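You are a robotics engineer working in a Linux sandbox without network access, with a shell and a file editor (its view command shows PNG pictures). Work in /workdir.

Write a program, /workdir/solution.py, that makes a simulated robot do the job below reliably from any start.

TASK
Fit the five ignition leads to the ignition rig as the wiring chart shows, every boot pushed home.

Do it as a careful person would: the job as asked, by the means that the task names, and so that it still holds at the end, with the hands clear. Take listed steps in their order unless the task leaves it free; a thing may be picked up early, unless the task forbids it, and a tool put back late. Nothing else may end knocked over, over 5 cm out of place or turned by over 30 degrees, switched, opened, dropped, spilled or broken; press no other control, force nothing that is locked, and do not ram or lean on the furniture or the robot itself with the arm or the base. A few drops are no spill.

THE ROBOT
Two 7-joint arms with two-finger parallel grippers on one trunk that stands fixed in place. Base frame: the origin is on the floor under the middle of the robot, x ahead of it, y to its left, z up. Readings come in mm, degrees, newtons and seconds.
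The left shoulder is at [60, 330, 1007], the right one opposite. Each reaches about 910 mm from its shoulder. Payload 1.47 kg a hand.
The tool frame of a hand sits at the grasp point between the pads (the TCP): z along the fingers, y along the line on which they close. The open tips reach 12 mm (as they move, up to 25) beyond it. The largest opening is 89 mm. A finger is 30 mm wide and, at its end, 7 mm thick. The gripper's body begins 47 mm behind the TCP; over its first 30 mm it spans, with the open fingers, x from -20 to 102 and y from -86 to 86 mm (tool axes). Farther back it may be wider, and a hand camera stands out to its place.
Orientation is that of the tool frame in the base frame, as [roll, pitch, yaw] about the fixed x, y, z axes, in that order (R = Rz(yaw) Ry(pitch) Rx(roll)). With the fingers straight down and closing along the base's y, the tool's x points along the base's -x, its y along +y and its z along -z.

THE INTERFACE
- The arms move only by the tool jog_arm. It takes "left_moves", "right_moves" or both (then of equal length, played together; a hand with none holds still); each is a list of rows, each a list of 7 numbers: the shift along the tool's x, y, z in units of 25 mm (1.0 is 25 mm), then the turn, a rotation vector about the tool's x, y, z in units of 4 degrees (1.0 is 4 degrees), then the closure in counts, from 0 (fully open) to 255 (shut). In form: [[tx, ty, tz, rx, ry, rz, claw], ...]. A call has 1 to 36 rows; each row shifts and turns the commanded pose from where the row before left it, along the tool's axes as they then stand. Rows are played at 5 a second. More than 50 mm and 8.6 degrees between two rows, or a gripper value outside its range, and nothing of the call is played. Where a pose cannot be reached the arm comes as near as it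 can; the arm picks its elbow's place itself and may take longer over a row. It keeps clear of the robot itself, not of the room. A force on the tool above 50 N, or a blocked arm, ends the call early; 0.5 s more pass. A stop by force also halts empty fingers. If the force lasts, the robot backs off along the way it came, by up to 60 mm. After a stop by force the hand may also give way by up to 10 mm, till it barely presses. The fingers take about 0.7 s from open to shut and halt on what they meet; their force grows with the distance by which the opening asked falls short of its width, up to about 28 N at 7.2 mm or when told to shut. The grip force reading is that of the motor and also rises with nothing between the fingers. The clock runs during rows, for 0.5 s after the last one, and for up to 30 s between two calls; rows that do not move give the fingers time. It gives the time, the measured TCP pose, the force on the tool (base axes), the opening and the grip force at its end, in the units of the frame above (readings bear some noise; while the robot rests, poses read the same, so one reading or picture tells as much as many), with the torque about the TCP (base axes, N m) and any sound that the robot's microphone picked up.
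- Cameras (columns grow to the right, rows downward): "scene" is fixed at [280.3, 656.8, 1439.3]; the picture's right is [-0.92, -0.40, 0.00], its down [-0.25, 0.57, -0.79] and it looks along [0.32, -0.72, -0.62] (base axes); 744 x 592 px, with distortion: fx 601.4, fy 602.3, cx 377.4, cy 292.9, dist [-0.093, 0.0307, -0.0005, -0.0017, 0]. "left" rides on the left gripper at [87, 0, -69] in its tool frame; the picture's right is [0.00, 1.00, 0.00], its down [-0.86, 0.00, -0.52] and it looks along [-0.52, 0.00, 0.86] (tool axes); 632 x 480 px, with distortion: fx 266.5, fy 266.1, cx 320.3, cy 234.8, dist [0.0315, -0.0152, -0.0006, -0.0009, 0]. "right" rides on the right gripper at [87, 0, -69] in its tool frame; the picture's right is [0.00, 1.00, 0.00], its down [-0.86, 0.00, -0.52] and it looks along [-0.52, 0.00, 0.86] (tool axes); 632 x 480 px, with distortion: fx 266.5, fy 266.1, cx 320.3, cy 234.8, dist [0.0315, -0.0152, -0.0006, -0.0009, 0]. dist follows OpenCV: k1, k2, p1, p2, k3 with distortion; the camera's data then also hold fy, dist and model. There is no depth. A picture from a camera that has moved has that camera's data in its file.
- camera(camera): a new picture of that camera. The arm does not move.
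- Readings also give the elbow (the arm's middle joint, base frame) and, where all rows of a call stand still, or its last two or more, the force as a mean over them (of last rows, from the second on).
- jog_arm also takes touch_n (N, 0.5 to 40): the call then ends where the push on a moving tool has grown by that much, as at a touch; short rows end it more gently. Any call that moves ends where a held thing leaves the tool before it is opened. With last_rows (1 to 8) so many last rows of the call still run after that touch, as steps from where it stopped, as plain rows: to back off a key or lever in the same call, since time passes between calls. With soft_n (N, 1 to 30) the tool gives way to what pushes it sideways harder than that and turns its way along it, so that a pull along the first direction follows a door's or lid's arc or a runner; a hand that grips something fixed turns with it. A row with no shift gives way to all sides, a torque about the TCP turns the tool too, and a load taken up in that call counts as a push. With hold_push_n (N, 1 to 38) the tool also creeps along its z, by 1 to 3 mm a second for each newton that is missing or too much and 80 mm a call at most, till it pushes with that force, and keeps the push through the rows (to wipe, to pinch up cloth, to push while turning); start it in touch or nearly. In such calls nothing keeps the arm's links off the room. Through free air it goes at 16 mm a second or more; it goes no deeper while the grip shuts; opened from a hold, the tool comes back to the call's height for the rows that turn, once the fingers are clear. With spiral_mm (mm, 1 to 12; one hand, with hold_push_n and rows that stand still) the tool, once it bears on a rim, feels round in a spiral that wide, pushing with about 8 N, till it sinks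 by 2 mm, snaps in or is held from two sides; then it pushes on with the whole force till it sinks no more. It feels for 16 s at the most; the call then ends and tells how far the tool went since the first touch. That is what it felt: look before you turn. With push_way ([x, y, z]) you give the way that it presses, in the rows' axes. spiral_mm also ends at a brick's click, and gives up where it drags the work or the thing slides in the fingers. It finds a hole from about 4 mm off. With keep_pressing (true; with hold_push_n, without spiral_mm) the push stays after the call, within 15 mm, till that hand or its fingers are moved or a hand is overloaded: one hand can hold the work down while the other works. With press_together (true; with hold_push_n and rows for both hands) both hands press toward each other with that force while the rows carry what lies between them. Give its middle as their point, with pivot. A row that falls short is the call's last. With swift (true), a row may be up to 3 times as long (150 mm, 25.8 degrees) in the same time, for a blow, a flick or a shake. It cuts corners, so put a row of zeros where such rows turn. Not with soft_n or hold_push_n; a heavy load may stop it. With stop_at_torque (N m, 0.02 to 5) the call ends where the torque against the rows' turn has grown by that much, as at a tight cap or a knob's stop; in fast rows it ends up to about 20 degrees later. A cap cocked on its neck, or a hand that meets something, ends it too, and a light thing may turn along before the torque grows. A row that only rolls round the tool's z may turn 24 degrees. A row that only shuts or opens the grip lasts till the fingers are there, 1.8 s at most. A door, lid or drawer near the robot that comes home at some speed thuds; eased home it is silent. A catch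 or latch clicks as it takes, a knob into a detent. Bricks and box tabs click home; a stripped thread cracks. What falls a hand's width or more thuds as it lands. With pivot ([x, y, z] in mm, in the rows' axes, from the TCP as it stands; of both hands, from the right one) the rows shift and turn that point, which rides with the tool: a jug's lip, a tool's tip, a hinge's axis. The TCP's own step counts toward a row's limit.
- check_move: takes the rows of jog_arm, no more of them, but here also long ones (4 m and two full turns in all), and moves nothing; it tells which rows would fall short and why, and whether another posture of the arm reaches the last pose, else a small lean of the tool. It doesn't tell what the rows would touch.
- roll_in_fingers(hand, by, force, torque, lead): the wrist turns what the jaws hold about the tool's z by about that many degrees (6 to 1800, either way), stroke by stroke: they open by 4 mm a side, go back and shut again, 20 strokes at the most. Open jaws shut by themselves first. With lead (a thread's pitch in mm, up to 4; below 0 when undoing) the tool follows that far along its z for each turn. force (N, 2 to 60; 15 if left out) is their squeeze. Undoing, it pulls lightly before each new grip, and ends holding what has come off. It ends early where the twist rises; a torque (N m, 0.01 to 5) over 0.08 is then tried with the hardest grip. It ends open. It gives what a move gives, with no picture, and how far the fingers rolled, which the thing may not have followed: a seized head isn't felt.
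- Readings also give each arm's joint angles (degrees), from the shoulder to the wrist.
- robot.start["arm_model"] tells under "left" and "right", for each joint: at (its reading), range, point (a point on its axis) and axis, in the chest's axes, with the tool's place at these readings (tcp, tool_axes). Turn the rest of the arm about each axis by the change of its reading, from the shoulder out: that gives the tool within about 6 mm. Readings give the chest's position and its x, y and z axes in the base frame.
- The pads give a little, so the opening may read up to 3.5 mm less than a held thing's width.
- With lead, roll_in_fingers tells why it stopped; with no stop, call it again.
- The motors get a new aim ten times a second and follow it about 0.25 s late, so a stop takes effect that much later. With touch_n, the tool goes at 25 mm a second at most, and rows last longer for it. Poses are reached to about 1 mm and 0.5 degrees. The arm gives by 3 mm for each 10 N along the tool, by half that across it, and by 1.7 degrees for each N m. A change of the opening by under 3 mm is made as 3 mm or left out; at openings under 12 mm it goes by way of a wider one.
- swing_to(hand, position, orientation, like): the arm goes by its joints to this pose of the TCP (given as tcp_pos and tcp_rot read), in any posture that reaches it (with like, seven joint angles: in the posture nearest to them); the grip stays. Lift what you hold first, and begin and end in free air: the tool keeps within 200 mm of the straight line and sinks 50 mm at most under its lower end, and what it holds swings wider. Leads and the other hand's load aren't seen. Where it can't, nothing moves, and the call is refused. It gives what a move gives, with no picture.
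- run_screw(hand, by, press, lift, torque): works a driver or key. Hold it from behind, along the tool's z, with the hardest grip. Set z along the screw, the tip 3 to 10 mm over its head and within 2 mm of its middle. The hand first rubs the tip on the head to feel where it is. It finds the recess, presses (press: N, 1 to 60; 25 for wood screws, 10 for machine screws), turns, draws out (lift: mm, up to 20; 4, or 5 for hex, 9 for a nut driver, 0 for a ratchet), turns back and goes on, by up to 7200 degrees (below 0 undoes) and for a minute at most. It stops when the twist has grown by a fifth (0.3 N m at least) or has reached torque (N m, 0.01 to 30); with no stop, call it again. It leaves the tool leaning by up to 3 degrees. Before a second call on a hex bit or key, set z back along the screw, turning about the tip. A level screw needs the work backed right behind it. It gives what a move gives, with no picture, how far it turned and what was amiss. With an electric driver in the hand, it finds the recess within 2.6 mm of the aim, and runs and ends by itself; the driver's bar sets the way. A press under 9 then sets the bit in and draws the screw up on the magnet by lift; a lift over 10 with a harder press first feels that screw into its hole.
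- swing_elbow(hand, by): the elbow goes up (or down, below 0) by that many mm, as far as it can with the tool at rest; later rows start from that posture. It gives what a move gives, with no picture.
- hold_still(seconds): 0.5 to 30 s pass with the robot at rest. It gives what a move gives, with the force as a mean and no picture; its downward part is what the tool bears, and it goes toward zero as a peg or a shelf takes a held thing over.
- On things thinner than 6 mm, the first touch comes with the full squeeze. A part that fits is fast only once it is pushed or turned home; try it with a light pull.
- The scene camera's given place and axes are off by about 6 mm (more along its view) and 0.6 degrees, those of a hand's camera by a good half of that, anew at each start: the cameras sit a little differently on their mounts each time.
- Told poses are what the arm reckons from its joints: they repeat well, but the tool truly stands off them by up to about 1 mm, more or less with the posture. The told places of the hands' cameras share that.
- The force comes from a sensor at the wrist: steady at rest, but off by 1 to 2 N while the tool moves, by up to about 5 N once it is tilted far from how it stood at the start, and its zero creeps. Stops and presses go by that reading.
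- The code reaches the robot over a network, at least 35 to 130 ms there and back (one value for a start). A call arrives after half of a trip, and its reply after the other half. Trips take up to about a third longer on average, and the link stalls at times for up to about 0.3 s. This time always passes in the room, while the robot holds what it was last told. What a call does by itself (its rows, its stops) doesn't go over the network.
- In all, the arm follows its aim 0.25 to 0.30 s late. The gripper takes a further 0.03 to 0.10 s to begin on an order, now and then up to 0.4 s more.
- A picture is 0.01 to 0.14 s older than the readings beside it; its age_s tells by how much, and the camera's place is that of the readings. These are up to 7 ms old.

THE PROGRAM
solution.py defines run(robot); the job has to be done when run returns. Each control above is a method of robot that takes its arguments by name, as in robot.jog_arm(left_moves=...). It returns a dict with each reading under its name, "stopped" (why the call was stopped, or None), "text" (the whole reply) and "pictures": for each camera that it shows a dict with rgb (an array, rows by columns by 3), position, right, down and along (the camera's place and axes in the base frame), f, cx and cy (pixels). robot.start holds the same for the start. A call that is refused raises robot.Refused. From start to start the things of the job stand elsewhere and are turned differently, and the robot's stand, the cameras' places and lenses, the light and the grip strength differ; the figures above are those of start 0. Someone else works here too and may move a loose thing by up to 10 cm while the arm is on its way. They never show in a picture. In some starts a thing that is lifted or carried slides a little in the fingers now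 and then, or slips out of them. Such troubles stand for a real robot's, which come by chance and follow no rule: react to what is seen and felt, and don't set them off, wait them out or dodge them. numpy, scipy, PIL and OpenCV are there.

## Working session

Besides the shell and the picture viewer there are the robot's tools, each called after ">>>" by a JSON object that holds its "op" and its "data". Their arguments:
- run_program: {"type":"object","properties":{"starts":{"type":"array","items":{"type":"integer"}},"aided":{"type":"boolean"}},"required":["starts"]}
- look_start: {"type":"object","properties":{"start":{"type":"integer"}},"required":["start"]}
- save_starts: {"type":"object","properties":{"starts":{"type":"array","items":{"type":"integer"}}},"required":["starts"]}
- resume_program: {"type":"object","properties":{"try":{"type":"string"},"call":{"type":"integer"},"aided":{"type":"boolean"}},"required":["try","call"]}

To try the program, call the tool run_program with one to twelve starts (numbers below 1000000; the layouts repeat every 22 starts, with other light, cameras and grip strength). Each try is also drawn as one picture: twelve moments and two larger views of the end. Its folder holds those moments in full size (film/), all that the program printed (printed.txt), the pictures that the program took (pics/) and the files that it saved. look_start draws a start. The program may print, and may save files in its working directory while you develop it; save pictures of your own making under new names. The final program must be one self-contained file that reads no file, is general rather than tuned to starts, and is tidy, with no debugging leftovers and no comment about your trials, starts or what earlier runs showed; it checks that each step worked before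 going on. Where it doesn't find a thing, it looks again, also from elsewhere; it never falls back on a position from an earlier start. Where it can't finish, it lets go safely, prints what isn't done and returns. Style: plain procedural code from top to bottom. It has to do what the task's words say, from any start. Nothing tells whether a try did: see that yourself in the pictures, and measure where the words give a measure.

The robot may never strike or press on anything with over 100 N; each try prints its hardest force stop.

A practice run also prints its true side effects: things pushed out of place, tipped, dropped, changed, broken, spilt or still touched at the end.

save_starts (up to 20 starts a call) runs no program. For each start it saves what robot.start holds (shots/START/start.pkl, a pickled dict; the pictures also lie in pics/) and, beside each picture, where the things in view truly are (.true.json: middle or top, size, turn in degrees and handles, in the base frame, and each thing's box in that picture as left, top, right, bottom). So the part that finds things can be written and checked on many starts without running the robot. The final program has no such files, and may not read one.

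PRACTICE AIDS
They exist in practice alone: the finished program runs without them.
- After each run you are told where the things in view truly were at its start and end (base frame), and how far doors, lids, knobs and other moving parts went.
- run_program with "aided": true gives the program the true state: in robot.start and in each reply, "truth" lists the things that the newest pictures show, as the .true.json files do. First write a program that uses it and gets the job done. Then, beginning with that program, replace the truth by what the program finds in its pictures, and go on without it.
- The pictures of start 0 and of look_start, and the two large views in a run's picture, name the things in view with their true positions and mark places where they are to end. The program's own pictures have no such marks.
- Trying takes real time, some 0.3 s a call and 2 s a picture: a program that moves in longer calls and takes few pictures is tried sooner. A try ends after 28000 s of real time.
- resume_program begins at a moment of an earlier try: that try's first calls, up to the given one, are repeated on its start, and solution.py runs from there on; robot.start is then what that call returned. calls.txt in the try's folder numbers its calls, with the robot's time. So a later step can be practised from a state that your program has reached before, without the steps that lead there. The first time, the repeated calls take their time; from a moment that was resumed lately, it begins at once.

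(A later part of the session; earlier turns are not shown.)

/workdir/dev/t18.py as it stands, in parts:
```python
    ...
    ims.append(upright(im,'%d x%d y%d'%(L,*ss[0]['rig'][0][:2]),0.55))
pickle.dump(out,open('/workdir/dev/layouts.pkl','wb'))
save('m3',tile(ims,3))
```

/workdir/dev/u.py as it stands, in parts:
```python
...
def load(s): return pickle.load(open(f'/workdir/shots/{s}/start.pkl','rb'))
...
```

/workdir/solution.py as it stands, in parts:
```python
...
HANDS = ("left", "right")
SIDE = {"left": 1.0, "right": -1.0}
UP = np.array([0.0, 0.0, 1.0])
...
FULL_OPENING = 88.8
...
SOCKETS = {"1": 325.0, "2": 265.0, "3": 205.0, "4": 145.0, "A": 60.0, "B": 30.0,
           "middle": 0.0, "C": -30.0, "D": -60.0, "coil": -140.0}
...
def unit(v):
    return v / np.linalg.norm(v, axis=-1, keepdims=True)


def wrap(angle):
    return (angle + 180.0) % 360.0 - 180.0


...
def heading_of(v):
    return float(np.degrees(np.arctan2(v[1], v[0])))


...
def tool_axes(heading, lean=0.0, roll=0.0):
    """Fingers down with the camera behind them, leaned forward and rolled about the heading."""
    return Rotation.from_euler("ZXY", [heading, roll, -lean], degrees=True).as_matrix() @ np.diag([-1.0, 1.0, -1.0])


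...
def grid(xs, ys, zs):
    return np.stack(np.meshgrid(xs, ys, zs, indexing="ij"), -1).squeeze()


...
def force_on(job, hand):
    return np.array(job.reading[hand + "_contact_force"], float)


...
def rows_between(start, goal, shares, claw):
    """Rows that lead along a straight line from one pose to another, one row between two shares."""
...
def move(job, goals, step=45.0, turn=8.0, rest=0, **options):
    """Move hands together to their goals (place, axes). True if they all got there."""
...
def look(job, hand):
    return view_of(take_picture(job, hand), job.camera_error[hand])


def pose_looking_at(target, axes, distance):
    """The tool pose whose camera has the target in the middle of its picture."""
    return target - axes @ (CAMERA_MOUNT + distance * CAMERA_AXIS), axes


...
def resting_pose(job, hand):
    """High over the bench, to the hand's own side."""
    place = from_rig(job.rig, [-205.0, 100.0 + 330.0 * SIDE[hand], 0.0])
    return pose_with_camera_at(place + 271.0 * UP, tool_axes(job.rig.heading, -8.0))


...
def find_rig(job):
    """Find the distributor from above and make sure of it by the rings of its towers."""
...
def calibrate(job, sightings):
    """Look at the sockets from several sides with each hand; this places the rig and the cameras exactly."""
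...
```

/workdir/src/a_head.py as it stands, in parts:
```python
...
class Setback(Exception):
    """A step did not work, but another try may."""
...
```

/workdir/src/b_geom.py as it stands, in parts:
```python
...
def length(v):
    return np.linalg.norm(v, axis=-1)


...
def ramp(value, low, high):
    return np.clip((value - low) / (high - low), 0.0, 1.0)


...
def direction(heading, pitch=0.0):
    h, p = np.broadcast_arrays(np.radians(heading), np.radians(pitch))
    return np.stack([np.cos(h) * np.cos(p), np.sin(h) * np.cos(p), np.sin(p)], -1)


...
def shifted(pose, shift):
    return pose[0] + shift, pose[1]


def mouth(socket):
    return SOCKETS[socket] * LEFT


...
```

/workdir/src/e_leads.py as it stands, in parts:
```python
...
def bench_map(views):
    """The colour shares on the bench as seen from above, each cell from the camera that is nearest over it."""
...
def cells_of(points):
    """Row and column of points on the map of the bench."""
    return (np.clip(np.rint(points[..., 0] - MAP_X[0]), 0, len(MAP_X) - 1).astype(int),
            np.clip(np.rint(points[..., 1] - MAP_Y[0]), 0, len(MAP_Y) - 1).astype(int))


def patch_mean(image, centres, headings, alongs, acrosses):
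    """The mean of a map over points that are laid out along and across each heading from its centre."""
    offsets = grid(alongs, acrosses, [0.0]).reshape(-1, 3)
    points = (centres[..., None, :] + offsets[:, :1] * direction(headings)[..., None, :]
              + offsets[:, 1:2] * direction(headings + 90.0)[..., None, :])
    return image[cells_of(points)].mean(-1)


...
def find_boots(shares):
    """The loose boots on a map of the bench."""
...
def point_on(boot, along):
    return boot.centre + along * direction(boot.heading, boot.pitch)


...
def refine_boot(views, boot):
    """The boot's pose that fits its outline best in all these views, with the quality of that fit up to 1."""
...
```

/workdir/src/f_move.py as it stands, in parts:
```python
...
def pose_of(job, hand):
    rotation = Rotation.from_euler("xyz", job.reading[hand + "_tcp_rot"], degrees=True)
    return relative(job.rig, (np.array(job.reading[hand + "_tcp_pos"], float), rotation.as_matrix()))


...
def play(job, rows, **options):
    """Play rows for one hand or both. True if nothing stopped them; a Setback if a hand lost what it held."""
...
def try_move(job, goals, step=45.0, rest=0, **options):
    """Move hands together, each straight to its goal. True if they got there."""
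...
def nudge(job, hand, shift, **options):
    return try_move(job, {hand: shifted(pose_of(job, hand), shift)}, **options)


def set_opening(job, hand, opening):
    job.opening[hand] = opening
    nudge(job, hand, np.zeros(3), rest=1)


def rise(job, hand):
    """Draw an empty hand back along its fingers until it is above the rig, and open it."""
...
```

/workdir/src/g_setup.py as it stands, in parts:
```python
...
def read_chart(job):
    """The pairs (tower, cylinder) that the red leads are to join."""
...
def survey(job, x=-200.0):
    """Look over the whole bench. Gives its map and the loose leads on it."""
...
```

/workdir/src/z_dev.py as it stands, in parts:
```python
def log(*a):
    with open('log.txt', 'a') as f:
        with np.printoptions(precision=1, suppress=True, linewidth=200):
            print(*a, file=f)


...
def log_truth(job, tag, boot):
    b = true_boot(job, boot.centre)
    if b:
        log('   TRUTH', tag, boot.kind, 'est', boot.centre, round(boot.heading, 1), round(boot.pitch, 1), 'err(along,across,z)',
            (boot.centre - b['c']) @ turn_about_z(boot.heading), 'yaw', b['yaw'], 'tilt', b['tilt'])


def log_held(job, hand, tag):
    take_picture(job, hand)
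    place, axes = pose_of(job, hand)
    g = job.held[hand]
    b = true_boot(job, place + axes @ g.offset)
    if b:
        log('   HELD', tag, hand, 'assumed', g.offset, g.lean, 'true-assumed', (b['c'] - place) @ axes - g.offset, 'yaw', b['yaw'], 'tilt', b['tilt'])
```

```bash
cd /workdir && cat > src/h_plan.py <<'EOF'


# ---------------------------------------------------------------- choosing how to hold

def reach_to_spare(job, hand, pose):
    """How much farther the arm could stretch at this pose."""
    place, axes = pose
    wrist = job.rig[0] + (place - WRIST_BEHIND * axes[:, 2]) @ job.rig[1].T - SHOULDER * [1.0, SIDE[hand], 1.0]
    along = wrist @ job.rig[1] @ axes[:, 2]
    return WRIST_REACH - np.hypot(along, np.sqrt(length(wrist) ** 2 - along ** 2) - WRIST_OFFSET)


def gripper_points(opening):
    """Points on the gripper's outline in the tool's frame: fingers and their links, camera and motor."""
    levels = np.arange(-60.0, 26.0, 5.0)
    widths = opening / 2 + np.interp(levels, [-53, -43, -35, -25, -10, 5, 25], [53, 49, 35, 28, 15, 8, 7])
    parts = [grid(np.linspace(-1, 1, 5) * (15.0 if z > -15 else 20.0), [-width, width], [z]) for z, width in zip(levels, widths)]
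    parts += [grid(np.linspace(20, 102, 7), np.linspace(-30, 30, 5), [-47.0]), grid([-50.0], np.linspace(-35, 35, 6), [-70.0, -110.0])]
    return np.vstack([part.reshape(-1, 3) for part in parts])


def clearance(job, pose, opening):
    """How far the gripper stays from the rig and from the boots that sit in it."""
    boxes = RIG_BOXES + [(mouth(socket) + [-45, -8, -60], mouth(socket) + [0, 8, 7]) for socket in job.seated]
    points = pose[0] + gripper_points(opening) @ pose[1].T
    return min(length(np.maximum(np.maximum(low - points, points - high), 0.0)).min() for low, high in boxes)


def clutter_map(shares, boots):
    """Where something lies on the bench, from 0 to 1."""
    clutter = ramp(shares.sum(-1), 0.3, 0.7)
    for boot in boots:
        draw_path(clutter, point_on(boot, np.array([[BOOTS[boot.kind].front], [BOOTS[boot.kind].tip - 5.0]])), 1.0, 11)
    return clutter


def draw_path(image, points, value, thickness):
    cv2.polylines(image, [np.stack(cells_of(points)[::-1], -1).astype(np.int32)], False, value, thickness)


def pose_holding(grasp, centre, heading, roll=0.0):
    """The tool pose that puts a held boot level at this place."""
    axes = tool_axes(heading + grasp.flip, grasp.lean, roll)
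    return centre - axes @ grasp.offset, axes


def grasp_on(boot, along, flip, lean, roll):
    """A grasp as deep as the bench allows. Its offset is where the boot's centre then lies in the tool's frame."""
    radius = BOOTS[boot.kind].radius
    axes = tool_axes(boot.heading + flip, lean + (-boot.pitch if flip else boot.pitch), roll)
    lowest = axes[2] @ [0.0, 0.0, FINGER_LENGTH] - np.abs(axes[2]) @ [9.0, radius + 3.5 + FINGER_THICKNESS, 0.0]
    point = point_on(boot, along)
    place = point - axes[:, 2] * max(15.0, (point[2] + lowest - BENCH - 1.2) / axes[2, 2])
    return SimpleNamespace(boot=boot, radius=radius, along=along, flip=flip, lean=lean, roll=roll,
                           pose=(place, axes), offset=(boot.centre - place) @ axes)


def home_pose(job, hand, grasp, socket):
    """The most upright tool pose with the held boot home in this socket; None if the arm cannot get there."""
    for roll in np.arange(0.0, 41.0, 4.0):
        pose = pose_holding(grasp, mouth(socket) - BOOTS[grasp.boot.kind].front * AHEAD, 0.0, -SIDE[hand] * roll)
        if reach_to_spare(job, hand, pose) > 20.0 and clearance(job, pose, 2 * grasp.radius + 3.0) > 0.5:
            return pose
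    return None


def fingers_fit(grasp, clutter):
    beside = np.outer([-1.0, 1.0], grasp.radius + np.array([5.0, 7.5, 10.0])).ravel()
    return patch_mean(clutter, grasp.boot.centre, grasp.boot.heading, grasp.along + np.arange(-15.0, 16.0, 2.0), beside) < 0.025


def best_grasp(job, hand, boot, clutter, socket=None):
    """The best way for a hand to take a boot, or None. Given a socket, it has to serve for pushing the boot in there."""
    grip = BOOTS[boot.kind].grip
    if socket:
        options = itertools.product(grip + np.array([0.0, -4.0]), [0.0], [0.0, 5.0, 10.0, 15.0], [0.0, -7.0, 7.0, -14.0, 14.0])
    else:
        options = itertools.product(grip + np.array([0.0, -8.0, 9.0, 18.0]), [0.0, 180.0], [0.0, 10.0, 20.0],
                                    [0.0, -10.0, 10.0, -20.0, 20.0, -28.0, 28.0])
    for along, flip, lean, roll in sorted(options, key=lambda o: abs(o[0] - grip) + o[1] / 20 + 1.5 * o[2] + abs(o[3])):
        grasp = grasp_on(boot, along, flip, lean, roll)
        if (abs(wrap(boot.heading + flip - 78.0 * SIDE[hand])) < 88.0 and fingers_fit(grasp, clutter)
                and reach_to_spare(job, hand, grasp.pose) > 15.0 and clearance(job, grasp.pose, 2 * grasp.radius + 7.0) > 3.0
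                and (not socket or home_pose(job, hand, grasp, socket))):
            return grasp
    return None
EOF
cat > src/i_hands.py <<'EOF'


# ---------------------------------------------------------------- handling a boot

def sight_boot(view, expected):
    """The expected boot as this view shows it, and the clutter round it."""
    shares = bench_map([view])
    boots = find_boots(shares)
    for boot in boots:
        if (boot.kind, boot.colour) == (expected.kind, expected.colour) and length(boot.centre - expected.centre) < 16.0 \
                and abs(wrap(boot.heading - expected.heading)) < 30.0:
            return boot, clutter_map(shares, boots)
    raise Setback("a boot is no longer where it was seen")


def pick(job, hand, grasp, socket=None):
    """Look closely at a boot from two sides and take it."""
    boot, heading = grasp.boot, grasp.boot.heading + grasp.flip
    inward = np.sign(direction(heading + 90.0) @ (boot.centre - [-190.0, boot.centre[1], 0.0])) or 1.0
    job.opening[hand] = FULL_OPENING
    try_move(job, {hand: pose_looking_at(boot.centre, tool_axes(heading, -8.0, 26.0 * inward), 250.0)}, rest=1)
    side_view = look(job, hand)
    boot, _ = sight_boot(side_view, boot)
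    place, axes = grasp_on(boot, grasp.along, grasp.flip, grasp.lean, grasp.roll).pose
    move(job, {hand: (place - 60.0 * axes[:, 2], axes)}, rest=1)
    near_view = look(job, hand)
    boot, clutter = sight_boot(near_view, boot)
    boot, quality = refine_boot([side_view, near_view], boot)
    log_truth(job, 'quality %.2f' % quality, boot)  #DEV
    if boot.centre[2] < BENCH + grasp.radius + 2.0:
        boot.centre[2], boot.pitch = BENCH + grasp.radius, 0.0
    grasp = best_grasp(job, hand, boot, clutter, socket)
    if grasp is None or quality < 0.45:
        raise Setback("a boot does not lie free")
    place, axes = grasp.pose
    job.opening[hand] = 2 * grasp.radius + 7.0
    move(job, {hand: (place - 25.0 * axes[:, 2], axes)}, step=20.0, rest=1)
    if not try_move(job, {hand: grasp.pose}, step=3.0, touch_n=3.0):
        if (place - pose_of(job, hand)[0]) @ axes[:, 2] > 2.5:
            raise Setback("a finger came down on something")
        nudge(job, hand, -0.8 * axes[:, 2])
    set_opening(job, hand, 0.0)
    if not 1.1 * grasp.radius < job.reading[hand + "_width"] < 2 * grasp.radius + 1.5:
        set_opening(job, hand, 2 * grasp.radius + 7.0)
        raise Setback("the fingers missed a boot")
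    place, axes = pose_of(job, hand)
    grasp.offset = (boot.centre - place) @ axes * [1.0, 0.0, 1.0]
    job.held[hand] = grasp


def held_pose(job, hand):
    """Centre and heading of the boot in a hand."""
    place, axes = pose_of(job, hand)
    return place + axes @ job.held[hand].offset, heading_of(-axes[:, 0]) + job.held[hand].flip


def release(job, hand, play_room=7.0):
    set_opening(job, hand, 2 * job.held.pop(hand).radius + play_room)
    rise(job, hand)


def insert(job, hand, socket):
    grasp = job.held[hand]
    size = BOOTS[grasp.boot.kind]
    home = home_pose(job, hand, grasp, socket)
    before = shifted(home, -(size.tip - size.front + 7.0) * AHEAD)
    move(job, {hand: shifted(before, CARRY_HEIGHT * UP)}, step=25.0)
    log_held(job, hand, 'above')  #DEV
    move(job, {hand: before}, step=10.0, rest=1, touch_n=6.0)
    move(job, {hand: shifted(before, 4.0 * AHEAD)}, rest=1)
    log_held(job, hand, 'before')  #DEV
    still = rows_between(home, home, [0.0, 1.0], 0.0)
    play(job, {hand: still * 10}, hold_push_n=36.0, spiral_mm=5.0, push_way=[float(v) for v in AHEAD @ home[1]])
    log('   INSERT', socket, pose_of(job, hand)[0] - home[0], force_on(job, hand), job.reading['stopped'])  #DEV
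    nudge(job, hand, min(force_on(job, hand)[0], 0.0) / 3.0 * AHEAD, step=2.0)
    log_held(job, hand, 'in')  #DEV
    job.seated.add(socket)
    release(job, hand, 4.0)


def fit_lead(job, lead, grasps, sockets):
    for hand in HANDS:
        pick(job, hand, grasps[hand], sockets[hand])
    inward = unit(held_pose(job, "right")[0] - held_pose(job, "left")[0])
    move(job, {hand: shifted(pose_of(job, hand), 20.0 * UP + 2.0 * SIDE[hand] * inward) for hand in HANDS}, step=10.0)
    for hand in HANDS: log_held(job, hand, 'lifted')  #DEV
    gap = length(np.subtract(*[held_pose(job, h)[0] + BOOTS[job.held[h].boot.kind].tail * direction(held_pose(job, h)[1]) for h in HANDS]))
    nudge(job, "left", -(CABLE_LENGTH[lead.colour] + 10 - gap) * inward, step=1.5, touch_n=4.0)
    gap2 = length(np.subtract(*[held_pose(job, h)[0] + BOOTS[job.held[h].boot.kind].tail * direction(held_pose(job, h)[1]) for h in HANDS]))
    log('   TAUT', lead.colour, round(gap, 1), round(gap2, 1), force_on(job, 'left'), force_on(job, 'right'), bool(job.reading['stopped']))  #DEV
    move(job, {hand: shifted(pose_of(job, hand), (CARRY_HEIGHT - held_pose(job, hand)[0][2]) * UP + 25.0 * SIDE[hand] * inward)
               for hand in HANDS}, step=20.0)
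    beside = mouth(sockets["right"]) + CARRY_HEIGHT * UP
    move(job, {"right": pose_holding(job.held["right"], beside - 70.0 * AHEAD, 0.0),
               "left": pose_holding(job.held["left"], beside + [-125.0, 0.55 * CABLE_LENGTH[lead.colour] + 80.0, 0.0], 45.0)}, step=25.0)
    insert(job, "right", sockets["right"])
    move(job, {"right": resting_pose("right")})
    insert(job, "left", sockets["left"])
EOF
cat > src/j_run.py <<'EOF'


def run(robot):
    job = SimpleNamespace(robot=robot, reading=robot.start, rig=(FIRST_GUESS, np.eye(3)), held={}, seated=set(), wrong_pairs=[],
                          opening={hand: FULL_OPENING for hand in HANDS}, camera_error={hand: np.zeros(6) for hand in HANDS})
    calibrate(job, find_rig(job))
    wiring = read_chart(job)
    plan = [("blue", {"left": "middle", "right": "coil"})]
    plan += [("red", {"left": cylinder, "right": tower}) for tower, cylinder in sorted(wiring, key=lambda pair: SOCKETS[pair[1]])]
    plan = plan[1:] + plan[:1]
    for colour, sockets in plan:
        shares, leads = survey(job)
        clutter = clutter_map(shares, [boot for lead in leads for boot in lead.boots])
        for lead in sorted(leads, key=lambda lead: -lead.path[:, 0].mean()):
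            if lead.colour == colour and len(lead.boots) == 2:
                grasps = {hand: best_grasp(job, hand, boot, clutter, sockets[hand]) for hand, boot in zip(HANDS, lead.boots)}
                if all(grasps.values()):
                    try:
                        fit_lead(job, lead, grasps, sockets)
                    except Setback as e:
                        print('setback', e); log('SETBACK', e)
                        for hand in list(job.held): log_held(job, hand, 'setback')
                        return
                    break
        else:
            print('none for', colour, sockets)
    survey(job)
EOF
cat > build.sh <<'EOF'
#!/bin/bash
cd /workdir
if [ "$1" = final ]; then
  cat src/[a-y]_*.py | grep -v '#DEV' > solution.py
else
  cat src/[a-y]_*.py src/z_dev.py $2 > solution.py
fi
python -m py_compile solution.py && wc -l solution.py
EOF
chmod +x build.sh && ./build.sh dev && cat > dev/t19.py <<'EOF'
from lib import *
D=pickle.load(open('/workdir/dev/layouts.pkl','rb'))
for L,d in D.items():
    job=SimpleNamespace(rig=d['rig'],seated=set())
    cl=clutter_map(d['shares'].astype(np.float32),[b for l in d['leads'] for b in l.boots])
    t=time.time(); out=[]
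    for l in d['leads']:
        so={'left':'middle','right':'coil'} if l.colour=='blue' else {'left':'4','right':'C'}
        o=l.colour[0]+':'
        for h,b in zip(HANDS,l.boots):
            g=best_grasp(job,h,b,cl,so[h]); k='I'
            if g is None: g=best_grasp(job,h,b,cl); k='s'
            o+=(' --' if g is None else ' %s%d/%d/%d'%(k,g.along-BOOTS[b.kind].grip,g.lean,g.roll))
        out.append(o.replace('I0/0/0','ok'))
    print(L,' | '.join(out),'%.1f'%(time.time()-t))
EOF
cd dev && python t19.py
```

```text
887 solution.py
0 r: ok ok | r: ok ok | r: ok ok | r: I0/0/-14 s0/0/28 | b: s-8/20/-28 ok 0.1
1 r: ok ok | r: ok ok | r: ok ok | r: I0/0/-14 ok | b: -- ok 0.0
2 r: ok -- | r: ok ok | r: ok ok | r: ok ok | b: -- -- 0.1
3 r: ok ok | r: ok ok | r: I0/0/-7 ok | r: ok ok | b: s0/0/-20 ok 0.1
4 r: ok ok | r: ok -- | r: ok ok | r: ok -- | b: s0/0/-20 s9/0/0 0.1
5 r: -- ok | r: s18/0/0 I0/0/7 | r: ok -- | r: ok ok | b: s0/0/-28 ok 0.1
6 r: I0/0/-7 ok | r: ok ok | r: -- ok | r: -- ok | b: s0/0/-20 s0/0/28 0.1
7 r: ok ok | r: ok ok | r: ok ok | r: I0/0/-14 I-4/0/0 | b: -- ok 0.0
8 r: s-8/0/0 ok | r: ok ok | r: ok s18/0/0 | r: ok ok | b: -- s0/0/20 0.1
9 r: ok ok | r: ok ok | r: ok ok | r: ok ok | b: I0/0/-14 ok 0.0
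10 r: ok ok | r: ok ok | r: ok ok | r: I0/0/-7 -- | b: s0/0/-28 ok 0.1
11 r: ok ok | r: ok ok | r: ok ok | r: ok ok | b: I-4/0/-7 s0/0/20 0.1
12 r: ok ok | r: I0/0/-7 I0/0/7 | r: ok ok | r: ok ok | b: ok ok 0.0
13 r: I0/0/-7 ok | r: s18/0/0 -- | r: ok ok | r: ok ok | b: s18/0/0 -- 0.2
14 r: ok ok | r: ok s9/0/28 | r: ok ok | r: ok ok | b: I0/0/-14 I0/0/7 0.0
15 r: ok ok | r: ok -- | r: ok ok | r: ok ok | b: I0/0/-7 ok 0.0
16 r: -- ok | r: ok ok | r: I0/0/-14 ok | r: ok ok | b: ok ok 0.0
17 r: ok ok | r: ok | r: ok ok | r: -- ok | b: -- ok 0.0
18 r: s9/0/0 ok | r: ok -- | r: ok ok | r: ok ok | b: ok -- 0.0
19 r: ok -- | r: ok -- | r: ok ok | r: ok ok | b: I-4/0/0 ok 0.0
20 r: ok ok | r: ok s9/0/20 | r: ok s18/0/0 | r: ok ok | b: -- ok 0.0
21 r: ok ok | r: ok ok | r: ok s9/0/0 | r: s0/0/-28 ok | b: s-8/20/-28 ok 0.1
```

```bash
cd /workdir && sed -i '/plan = plan\[1:\] + plan\[:1\]/d' src/j_run.py && ./build.sh dev
```

```text
886 solution.py
```

>>> {"op": "run_program", "data": {"starts": [53,56], "aided": true}}

```text
start 53: the program ran to its end; ended at 179 s after 104 calls; force stops 0; side effects: ignition lead a is still touched; ignition lead is still touched; picture: runs/013_start53/film.png
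truly, at the start (base frame, mm): plug lead middle [374.0, 72.0, 744.0]; long boot middle [382.0, 345.0, 748.0], turned -2.0 degrees; short boot middle [361.0, -192.0, 747.0], turned -2.0 degrees; plug lead middle [416.0, 49.0, 744.0]; long boot middle [424.0, 323.0, 748.0], turned -2.0 degrees; short boot middle [402.0, -214.0, 747.0], turned -2.0 degrees; plug lead middle [468.0, 140.0, 744.0]; long boot middle [481.0, 413.0, 748.0], turned -3.0 degrees; short boot middle [450.0, -123.0, 747.0], turned -3.0 degrees; plug lead middle [538.0, -64.0, 748.0]; long boot middle [505.0, 208.0, 748.0], turned 8.0 degrees; short boot middle [546.0, -327.0, 749.0], turned -179.0 degrees; coil lead middle [549.0, -5.0, 745.0]; short boot middle [577.0, 160.0, 747.0], turned -8.0 degrees; short boot middle [494.0, -164.0, 748.0], turned 156.0 degrees
truly, at the end (base frame, mm): plug lead middle [374.0, 72.0, 744.0]; long boot middle [382.0, 345.0, 748.0], turned -2.0 degrees; short boot middle [361.0, -192.0, 747.0], turned -2.0 degrees; plug lead middle [416.0, 49.0, 744.0]; long boot middle [424.0, 323.0, 748.0], turned -2.0 degrees; short boot middle [402.0, -214.0, 747.0], turned -2.0 degrees; plug lead middle [467.0, 140.0, 744.0]; long boot middle [480.0, 413.0, 748.0], turned -4.0 degrees; short boot middle [450.0, -123.0, 747.0], turned -3.0 degrees; plug lead middle [509.0, -176.0, 748.0]; long boot middle [468.0, 89.0, 757.0], turned -169.0 degrees; short boot middle [581.0, -429.0, 748.0], turned -160.0 degrees; coil lead middle [525.0, -133.0, 773.0]; short boot middle [610.0, -65.0, 798.0], turned -91.0 degrees; short boot middle [606.0, -205.0, 797.0], turned -95.0 degrees
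setback a finger came down on something

start 56: the program ran to its end; ended at 335 s after 212 calls; force stops 0; side effects: ignition lead a is still touched; picture: runs/013_start56/film.png
truly, at the start (base frame, mm): plug lead middle [448.0, 185.0, 746.0]; long boot middle [435.0, 459.0, 748.0], turned 0.0 degrees; short boot middle [493.0, -73.0, 754.0], turned 19.0 degrees; plug lead middle [449.0, 97.0, 744.0]; long boot middle [470.0, 370.0, 748.0], turned -4.0 degrees; short boot middle [425.0, -166.0, 747.0], turned -3.0 degrees; plug lead middle [501.0, 51.0, 744.0]; long boot middle [522.0, 324.0, 748.0], turned -5.0 degrees; short boot middle [476.0, -212.0, 747.0], turned -5.0 degrees; plug lead middle [625.0, 52.0, 744.0]; long boot middle [603.0, 325.0, 748.0], turned 4.0 degrees; short boot middle [641.0, -211.0, 747.0], turned 4.0 degrees; coil lead middle [581.0, -35.0, 744.0]; short boot middle [593.0, 133.0, 747.0], turned -5.0 degrees; short boot middle [565.0, -203.0, 747.0], turned -5.0 degrees
truly, at the end (base frame, mm): plug lead middle [402.0, 266.0, 745.0]; long boot middle [449.0, 509.0, 749.0], turned 146.0 degrees; plug lead middle [437.0, 100.0, 764.0]; long boot middle [468.0, 361.0, 823.0], turned -11.0 degrees; short boot middle [427.0, -160.0, 747.0], turned 1.0 degrees; plug lead middle [518.0, 151.0, 779.0]; long boot middle [657.0, 240.0, 798.0], turned -90.0 degrees; plug lead middle [519.0, 91.0, 769.0]; coil lead middle [567.0, -36.0, 791.0]; box of hose clips middle [480.0, -500.0, 760.0], turned -90.0 degrees; box of valve collets middle [580.0, -470.0, 756.0], turned -90.0 degrees
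setback the lead slipped out of the right hand
```

```bash
cd /workdir && grep -v "snap" runs/013_start53/log.txt | cut -c1-260 | tail -n +22
```

```text
  #23 34.9 calibrate L [-37.9 271.5  90.4] [  0.4  11.7 -22.1] F [-0.1 -0.   0.2] w 88.7  ["left joints allow a turn about the tool's z of: [40.0, -360.0]"]
left ['1', '2', '3', '4'] 0.16 [619.  -64.1 797.9] [ 3.7  0.6 -0.9 -0.4 -0.3  0.2]
  #25 37.3 calibrate L [-20.8 235.1  86.8] [0.1 8.3 0. ] F [0.1 0.1 0. ] w 88.7  ["left joints allow a turn about the tool's z of: [50.0, -340.0]"]
left ['1', '2', '3', '4'] 0.16 [619.  -64.2 797.9] [ 3.6  0.7 -0.8 -0.3 -0.3  0.3]
  #27 40.0 calibrate L [-123.2  429.7  191.4] [-0.1 -8.2  0. ] F [ 0.4 -0.6  0. ] w 88.7  ["left joints allow a turn about the tool's z of: [40.0, -360.0]"]
  #28 42.9 read_chart R [ 39.6 109.8 199.6] [-0.2 45.1  0. ] F [-0.6  0.1 -0.1] w 88.7  ["right joints allow a turn about the tool's z of: [270.0, -70.0]"]
chart -7.0 4.0 ['B3', 'A1', 'C4', 'D2']
  #30 46.4 survey L [-123.8  210.2  190.4] [-0.1 -8.  -0.1] F [-0.2 -0.1  0. ] w 88.7 R [-122.1 -231.2  190.9] [ 0.2 -8.   0.1] F [-0.   0.1  0.1] w 88.7  ["left joints allow a turn about the tool's z of: [60.0, -330.0]", "right joints allow a turn about the t
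  #33 49.0 survey L [-123.4  430.6  190.6] [-0.  -7.8  0.2] F [ 0.1 -0.5  0.2] w 88.7 R [-123.9   -9.8  190.4] [ 0.2 -8.1  0.1] F [-0.2 -0.   0. ] w 88.7  ["left joints allow a turn about the tool's z of: [40.0, -350.0]", "right joints allow a turn about the t
  #36 51.3 survey R [-123.6 -230.1  190.7] [-0.2 -7.9 -0.1] F [-0.1  0.1  0.1] w 88.7  ["right joints allow a turn about the tool's z of: [350.0, -50.0]"]
  #37 58.1 pick L [-111.8  209.4   81.9] [ 83.9  -8.  -25.9] F [-0.3  0.2 -0.1] w 88.7  ["left joints allow a turn about the tool's z of: [150.0, -250.0]"]
  #39 60.6 pick L [-62.  219.5  29.7] [ 84.2  -0.2 -14. ] F [-0.2 -0.  -0.1] w 88.7  ["left joints allow a turn about the tool's z of: [100.0, -290.0]"]
   TRUTH quality 0.73 short est [-42.8 224.7 -51.4] 78.8 -6.8 err(along,across,z) [ 0.5  0.4 -0.6] yaw -8.0 tilt 90
  #41 63.5 pick L [-56.3 218.1  -5.3] [ 78.6   0.4 -14. ] F [0.1 0.  0.1] w 22.8  ["left joints allow a turn about the tool's z of: [90.0, -300.0]"]
  #42 66.3 pick L [-49.9 215.3 -28.9] [ 78.8  -0.1 -13.8] F [-0.1  0.1  0.1] w 22.8  ["left joints allow a turn about the tool's z of: [90.0, -300.0]"]
  #43 67.5 set_opening L [-49.8 215.2 -28.4] [ 78.8  -0.2 -14. ] F [-0.3  0.1  0.1] w 15.6  ["left joints allow a turn about the tool's z of: [90.0, -300.0]"]
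  #44 71.5 pick R [-179.8  -58.2   83.6] [-108.    -8.2   26.1] F [-0.2  0.2 -0.1] w 88.7  ["right joints allow a turn about the tool's z of: [180.0, -190.0]"]
  #46 74.7 pick R [-122.9  -93.2   26.7] [-107.9    0.1   -0.1] F [0.1 0.3 0.1] w 88.7  ["right joints allow a turn about the tool's z of: [270.0, -120.0]"]
   TRUTH quality 0.75 short est [-125.3 -100.   -51.2] -109.8 -4.3 err(along,across,z) [ 0.  -0.4 -1.3] yaw 157.0 tilt 91
  #48 78.8 pick R [-122.4  -90.9   -7.9] [-109.7    0.2   -0.1] F [-0.   0.1  0.1] w 22.8  ["right joints allow a turn about the tool's z of: [270.0, -120.0]"]
  #49 81.8 pick R [-121.8  -89.6  -32.7] [-110.1   -0.2   -0.1] F [-0.2  0.4  1.2] w 22.8 stopped in row 11 (right hand): the force on the tool changed by as much as was asked; the commanded pose now  ["right joints allow a turn about the tool's z of: [270.0, 
  #50 82.6 pick R [-122.2  -90.5  -31.8] [-110.1   -0.2   -0.1] F [ 0.1  0.1 -0.1] w 22.8  ["right joints allow a turn about the tool's z of: [270.0, -120.0]"]
  #51 83.8 set_opening R [-121.9  -90.   -31.9] [-110.1   -0.2   -0.1] F [0.1 0.  0. ] w 14.8  ["right joints allow a turn about the tool's z of: [270.0, -120.0]"]
  #52 85.4 fit_lead L [-49.8 213.1  -8.3] [ 78.7  -0.1 -14.1] F [-0.   0.1 -0.4] w 15.6 R [-121.4  -88.3  -12.1] [-110.2   -0.2   -0.1] F [-0.2 -0.3 -0.2] w 14.8  ["left joints allow a turn about the tool's z of: [90.0, -300.0]", "right joints allow a turn abo
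   HELD lifted left assumed [-10.8   0.   23.4] 0.0 true-assumed [-0.5  0.1 -1.1] yaw -11.0 tilt 91
   HELD lifted right assumed [-10.6   0.   19.3] 0.0 true-assumed [ 0.2  0.1 -1.5] yaw 158.0 tilt 91
  #55 88.4 fit_lead L [-47.7 223.5  -8.5] [ 78.8  -0.3 -14. ] F [-0.9 -2.3 -0.5] w 15.6 stopped in row 12 (left hand): the force on the tool changed by as much as was asked; the commanded pose now l ["left joints allow a turn about the tool's z of: [90.0, -300
   TAUT blue 269.4 276.9 [-0.9 -2.3 -0.5] [ 0.4  2.5 -0.2] True
  #56 90.4 fit_lead L [-53.7 199.8  68.5] [ 78.8  -0.1 -14.1] F [-0.   0.8 -0.3] w 15.6 R [-115.3  -62.1   64.2] [-109.9   -0.4   -0.1] F [-0.2 -0.7 -0.5] w 14.8  ["left joints allow a turn about the tool's z of: [90.0, -300.0]", "right joints allow a turn abo
  #57 94.2 fit_lead R [ -80.  -140.7   63.5] [-0.3 -0.2  0.1] F [ 0.1  0.2 -0.4] w 14.8 L [-133.5   86.    67.7] [45.2 -0.2  0. ] F [ 0.3 -0.3 -0.2] w 15.6  ["left joints allow a turn about the tool's z of: [70.0, -310.0]", "right joints allow a turn about the
  #58 95.6 insert R [ -41.  -139.4   64. ] [ 0.1  0.2 -0.1] F [-0.4  0.2 -0.5] w 14.8  ["right joints allow a turn about the tool's z of: [360.0, 0.0]"]
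   HELD above right assumed [-10.6   0.   19.3] 0.0 true-assumed [ 0.5 -1.5 -0.4] yaw -93.0 tilt 91
  #60 98.4 insert R [ -40.5 -140.2   19.7] [ 0.1  0.2 -0.1] F [ 0.1  0.4 -0.2] w 14.8  ["right joints allow a turn about the tool's z of: [360.0, 0.0]"]
  #61 99.4 insert R [ -35.6 -139.8   19.2] [ 0.1 -0.3  0.1] F [-0.2  0.6  0. ] w 14.8  ["right joints allow a turn about the tool's z of: [360.0, 0.0]"]
   HELD before right assumed [-10.6   0.   19.3] 0.0 true-assumed [ 0.7 -1.1 -1.3] yaw -92.0 tilt 91
  #63 109.4 insert R [ -20.1 -139.5   20.1] [-0.6 -5.8  0.7] F [-2.8  0.3  0.7] w 14.8 stopped in row 10 (right hand): it sank and bears again, or is held from two sides; the commanded pose is now  ["right joints allow a turn about the tool's z of: [360.0, 0.0
   INSERT coil [0.5 0.5 0.8] [-2.8  0.3  0.7] stopped in row 10 (right hand): it sank and bears again, or is held from two sides; the commanded pose is now the measured one
  #64 110.2 insert R [ -20.1 -139.5   20.1] [-0.6 -5.8  0.7] F [-1.6  0.3 -0.5] w 14.8  ["right joints allow a turn about the tool's z of: [360.0, 0.0]"]
   HELD in right assumed [-10.6   0.   19.3] 0.0 true-assumed [ 0.4 -1.5 -1.3] yaw -83.0 tilt 87
  #66 111.5 set_opening R [ -20.  -139.6   20.1] [-0.6 -6.2  0.9] F [0.1 0.2 0.1] w 19.6  ["right joints allow a turn about the tool's z of: [360.0, 0.0]"]
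  #67 112.8 rise R [ -17.5 -140.5   45.4] [-0.6 -6.2  1. ] F [0.3 0.2 0. ] w 19.6  ["right joints allow a turn about the tool's z of: [360.0, 0.0]"]
  #68 114.2 rise R [ -18.2 -139.9  110.2] [-0.6 -6.2  0.9] F [-0.   0.2 -0.3] w 19.6  ["right joints allow a turn about the tool's z of: [360.0, 0.0]"]
  #69 116.2 fit_lead R [-122.9 -229.6  189.5] [-0.2 -8.  -0.3] F [-0.   0.1  0. ] w 88.7  ["right joints allow a turn about the tool's z of: [350.0, 0.0]"]
  #70 118.6 insert L [-40.2   0.3  68.4] [ 0.2 -0.   0.2] F [ 0.1 -0.3 -0.5] w 15.6  ["left joints allow a turn about the tool's z of: [30.0, -340.0]"]
   HELD above left assumed [-10.8   0.   23.4] 0.0 true-assumed [-0.4 -0.3 -1.1] yaw -89.0 tilt 91
  #72 121.4 insert L [-40.1   0.1  23.1] [-0.3 -0.3 -0.2] F [0.2 0.2 0. ] w 15.6  ["left joints allow a turn about the tool's z of: [30.0, -340.0]"]
  #73 122.5 insert L [-35.8  -0.1  23.1] [0.3 0.4 0. ] F [-0.1  0.2 -0.2] w 15.6  ["left joints allow a turn about the tool's z of: [30.0, -340.0]"]
   HELD before left assumed [-10.8   0.   23.4] 0.0 true-assumed [ 0.1  0.2 -1.3] yaw -89.0 tilt 92
   INSERT middle [ 5.4 -1.7  0.8] [-1.7  0.5  0.2] stopped in row 10 (left hand): it sank and bears again, or is held from two sides; the commanded pose is now the measured one
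  #76 134.1 insert L [-15.4  -1.7  24.1] [-0.2 -9.3  2.9] F [-1.  -0.   0.1] w 15.1  ["left joints allow a turn about the tool's z of: [20.0, -330.0]"]
   HELD in left assumed [-10.8   0.   23.4] 0.0 true-assumed [ 0.8 -0.3 -1.7] yaw -92.0 tilt 88
  #78 135.4 set_opening L [-15.4  -1.8  24.1] [-0.2 -9.3  2.9] F [-0.3 -0.3  0.2] w 20.1  ["left joints allow a turn about the tool's z of: [20.0, -330.0]"]
  #79 136.8 rise L [-11.1  -2.5  48.2] [-0.1 -9.3  2.8] F [-0.1 -0.1  0.2] w 20.1  ["left joints allow a turn about the tool's z of: [30.0, -330.0]"]
  #80 137.8 rise L [-13.   -1.3  67.4] [-0.2 -9.2  2.9] F [ 0.  -0.2  0.1] w 20.1  ['left hand out of reach, approached as far as the arm can: row 2 (row 2: the arm is stretched; short by 12.0 mm and 0.0 degrees)', "left joints allow a turn about the tool's z 
  #81 138.8 rise L [-13.7  -0.7  74. ] [-0.2 -9.3  2.7] F [ 0.3 -0.1 -0.1] w 88.4  ['left hand out of reach, approached as far as the arm can: row 2 (row 2: joint 3 at its end (1 is at the shoulder); short by 7.0 mm and 0.0 degrees)', "left joints allow a turn
  #82 139.6 rise L [-15.5   0.6  84.9] [-0.2 -9.2  2.7] F [-0.2 -0.1  0.4] w 88.4  ['left hand out of reach, approached as far as the arm can: row 1 (row 1: joint 3 at its end (1 is at the shoulder); short by 25.0 mm and 0.0 degrees)', "left joints allow a tur
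  #83 142.0 survey L [-122.9  210.5  190.1] [-0.2 -7.9  0. ] F [-0.2 -0.3  0.2] w 88.4 R [-123.1 -229.8  190.8] [-0.2 -8.  -0.3] F [-0.1  0.3 -0.3] w 88.7  ["left joints allow a turn about the tool's z of: [10.0, -360.0]", "right joints allow a turn about the 
  #86 145.0 survey L [-123.4  430.   190.5] [ 0.2 -8.  -0.1] F [ 0.1 -0.1  0.2] w 88.4 R [-124.3   -9.8  192.1] [ 0.2 -8.2  0.4] F [ 0.1  0.3 -0.4] w 88.7  ["left joints allow a turn about the tool's z of: [40.0, -350.0]", "right joints allow a turn about the 
  #89 147.2 survey R [-123.6 -230.8  190.4] [-0.3 -8.  -0.1] F [ 0.1  0.3 -0.3] w 88.7  ["right joints allow a turn about the tool's z of: [350.0, 0.0]"]
  #90 154.3 pick L [-206.   464.8   84.2] [ 83.9  -8.  -25.8] F [-0.3 -0.1 -0.1] w 88.4  ["left joints allow a turn about the tool's z of: [100.0, -310.0]"]
  #92 157.9 pick L [-138.4  469.7   26.7] [84.3  0.  -0.3] F [-0.1 -0.2  0. ] w 88.4  ["left joints allow a turn about the tool's z of: [60.0, -330.0]"]
   TRUTH quality 0.75 long est [-139.9  478.3  -49.8] 86.8 -0.3 err(along,across,z) [1.4 1.1 0. ] yaw -3.0 tilt 90
  #94 161.3 pick L [-141.   467.4   -7.9] [86.6  0.1  0.1] F [-0.2 -0.   0.1] w 24.5  ["left joints allow a turn about the tool's z of: [60.0, -330.0]"]
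  #95 164.3 pick L [-140.3  467.3  -32.6] [86.6  0.1  0.1] F [-0.1 -0.5  0.5] w 24.5 stopped in row 11 (left hand): the force on the tool changed by as much as was asked; the commanded pose now l ["left joints allow a turn about the tool's z of: [60.0, -330.0]
  #96 165.1 pick L [-140.3  467.2  -31.5] [86.6  0.1  0.1] F [ 0.1 -0.2  0.2] w 24.5  ["left joints allow a turn about the tool's z of: [60.0, -320.0]"]
  #97 166.3 set_opening L [-140.4  467.2  -31.6] [86.6  0.1  0.1] F [-0.1 -0.2  0.3] w 11.2  ["left joints allow a turn about the tool's z of: [60.0, -320.0]"]
  #98 169.9 pick R [-233.6  -38.    83. ] [-90.   -8.1  26.1] F [-0.2  0.2 -0.3] w 88.7  ["right joints allow a turn about the tool's z of: [200.0, -170.0]"]
  #100 173.0 pick R [-167.7  -52.3   26.8] [-90.    0.1  -0.1] F [-0.1  0.2 -0.1] w 88.7  ["right joints allow a turn about the tool's z of: [280.0, -110.0]"]
   TRUTH quality 0.76 short est [-169.2  -58.8  -50.6] -92.0 -3.2 err(along,across,z) [-0.3 -0.3  0.2] yaw -3.0 tilt 90
  #102 176.1 pick R [-168.8  -49.    -8. ] [-92.    0.1  -0.2] F [0.2 0.1 0.2] w 22.8  ["right joints allow a turn about the tool's z of: [280.0, -110.0]"]
  #103 178.6 pick R [-168.4  -48.6  -26.5] [-92.1  -0.    0.3] F [ 0.  -0.3  1.2] w 22.8 stopped in row 10 (right hand): the force on the tool changed by as much as was asked; the commanded pose now  ["right joints allow a turn about the tool's z of: [280.0, -
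SETBACK a finger came down on something
   HELD setback left assumed [-11.1   0.   18.7] 0.0 true-assumed [ 1.4  0.1 -0.4] yaw -4.0 tilt 90
```

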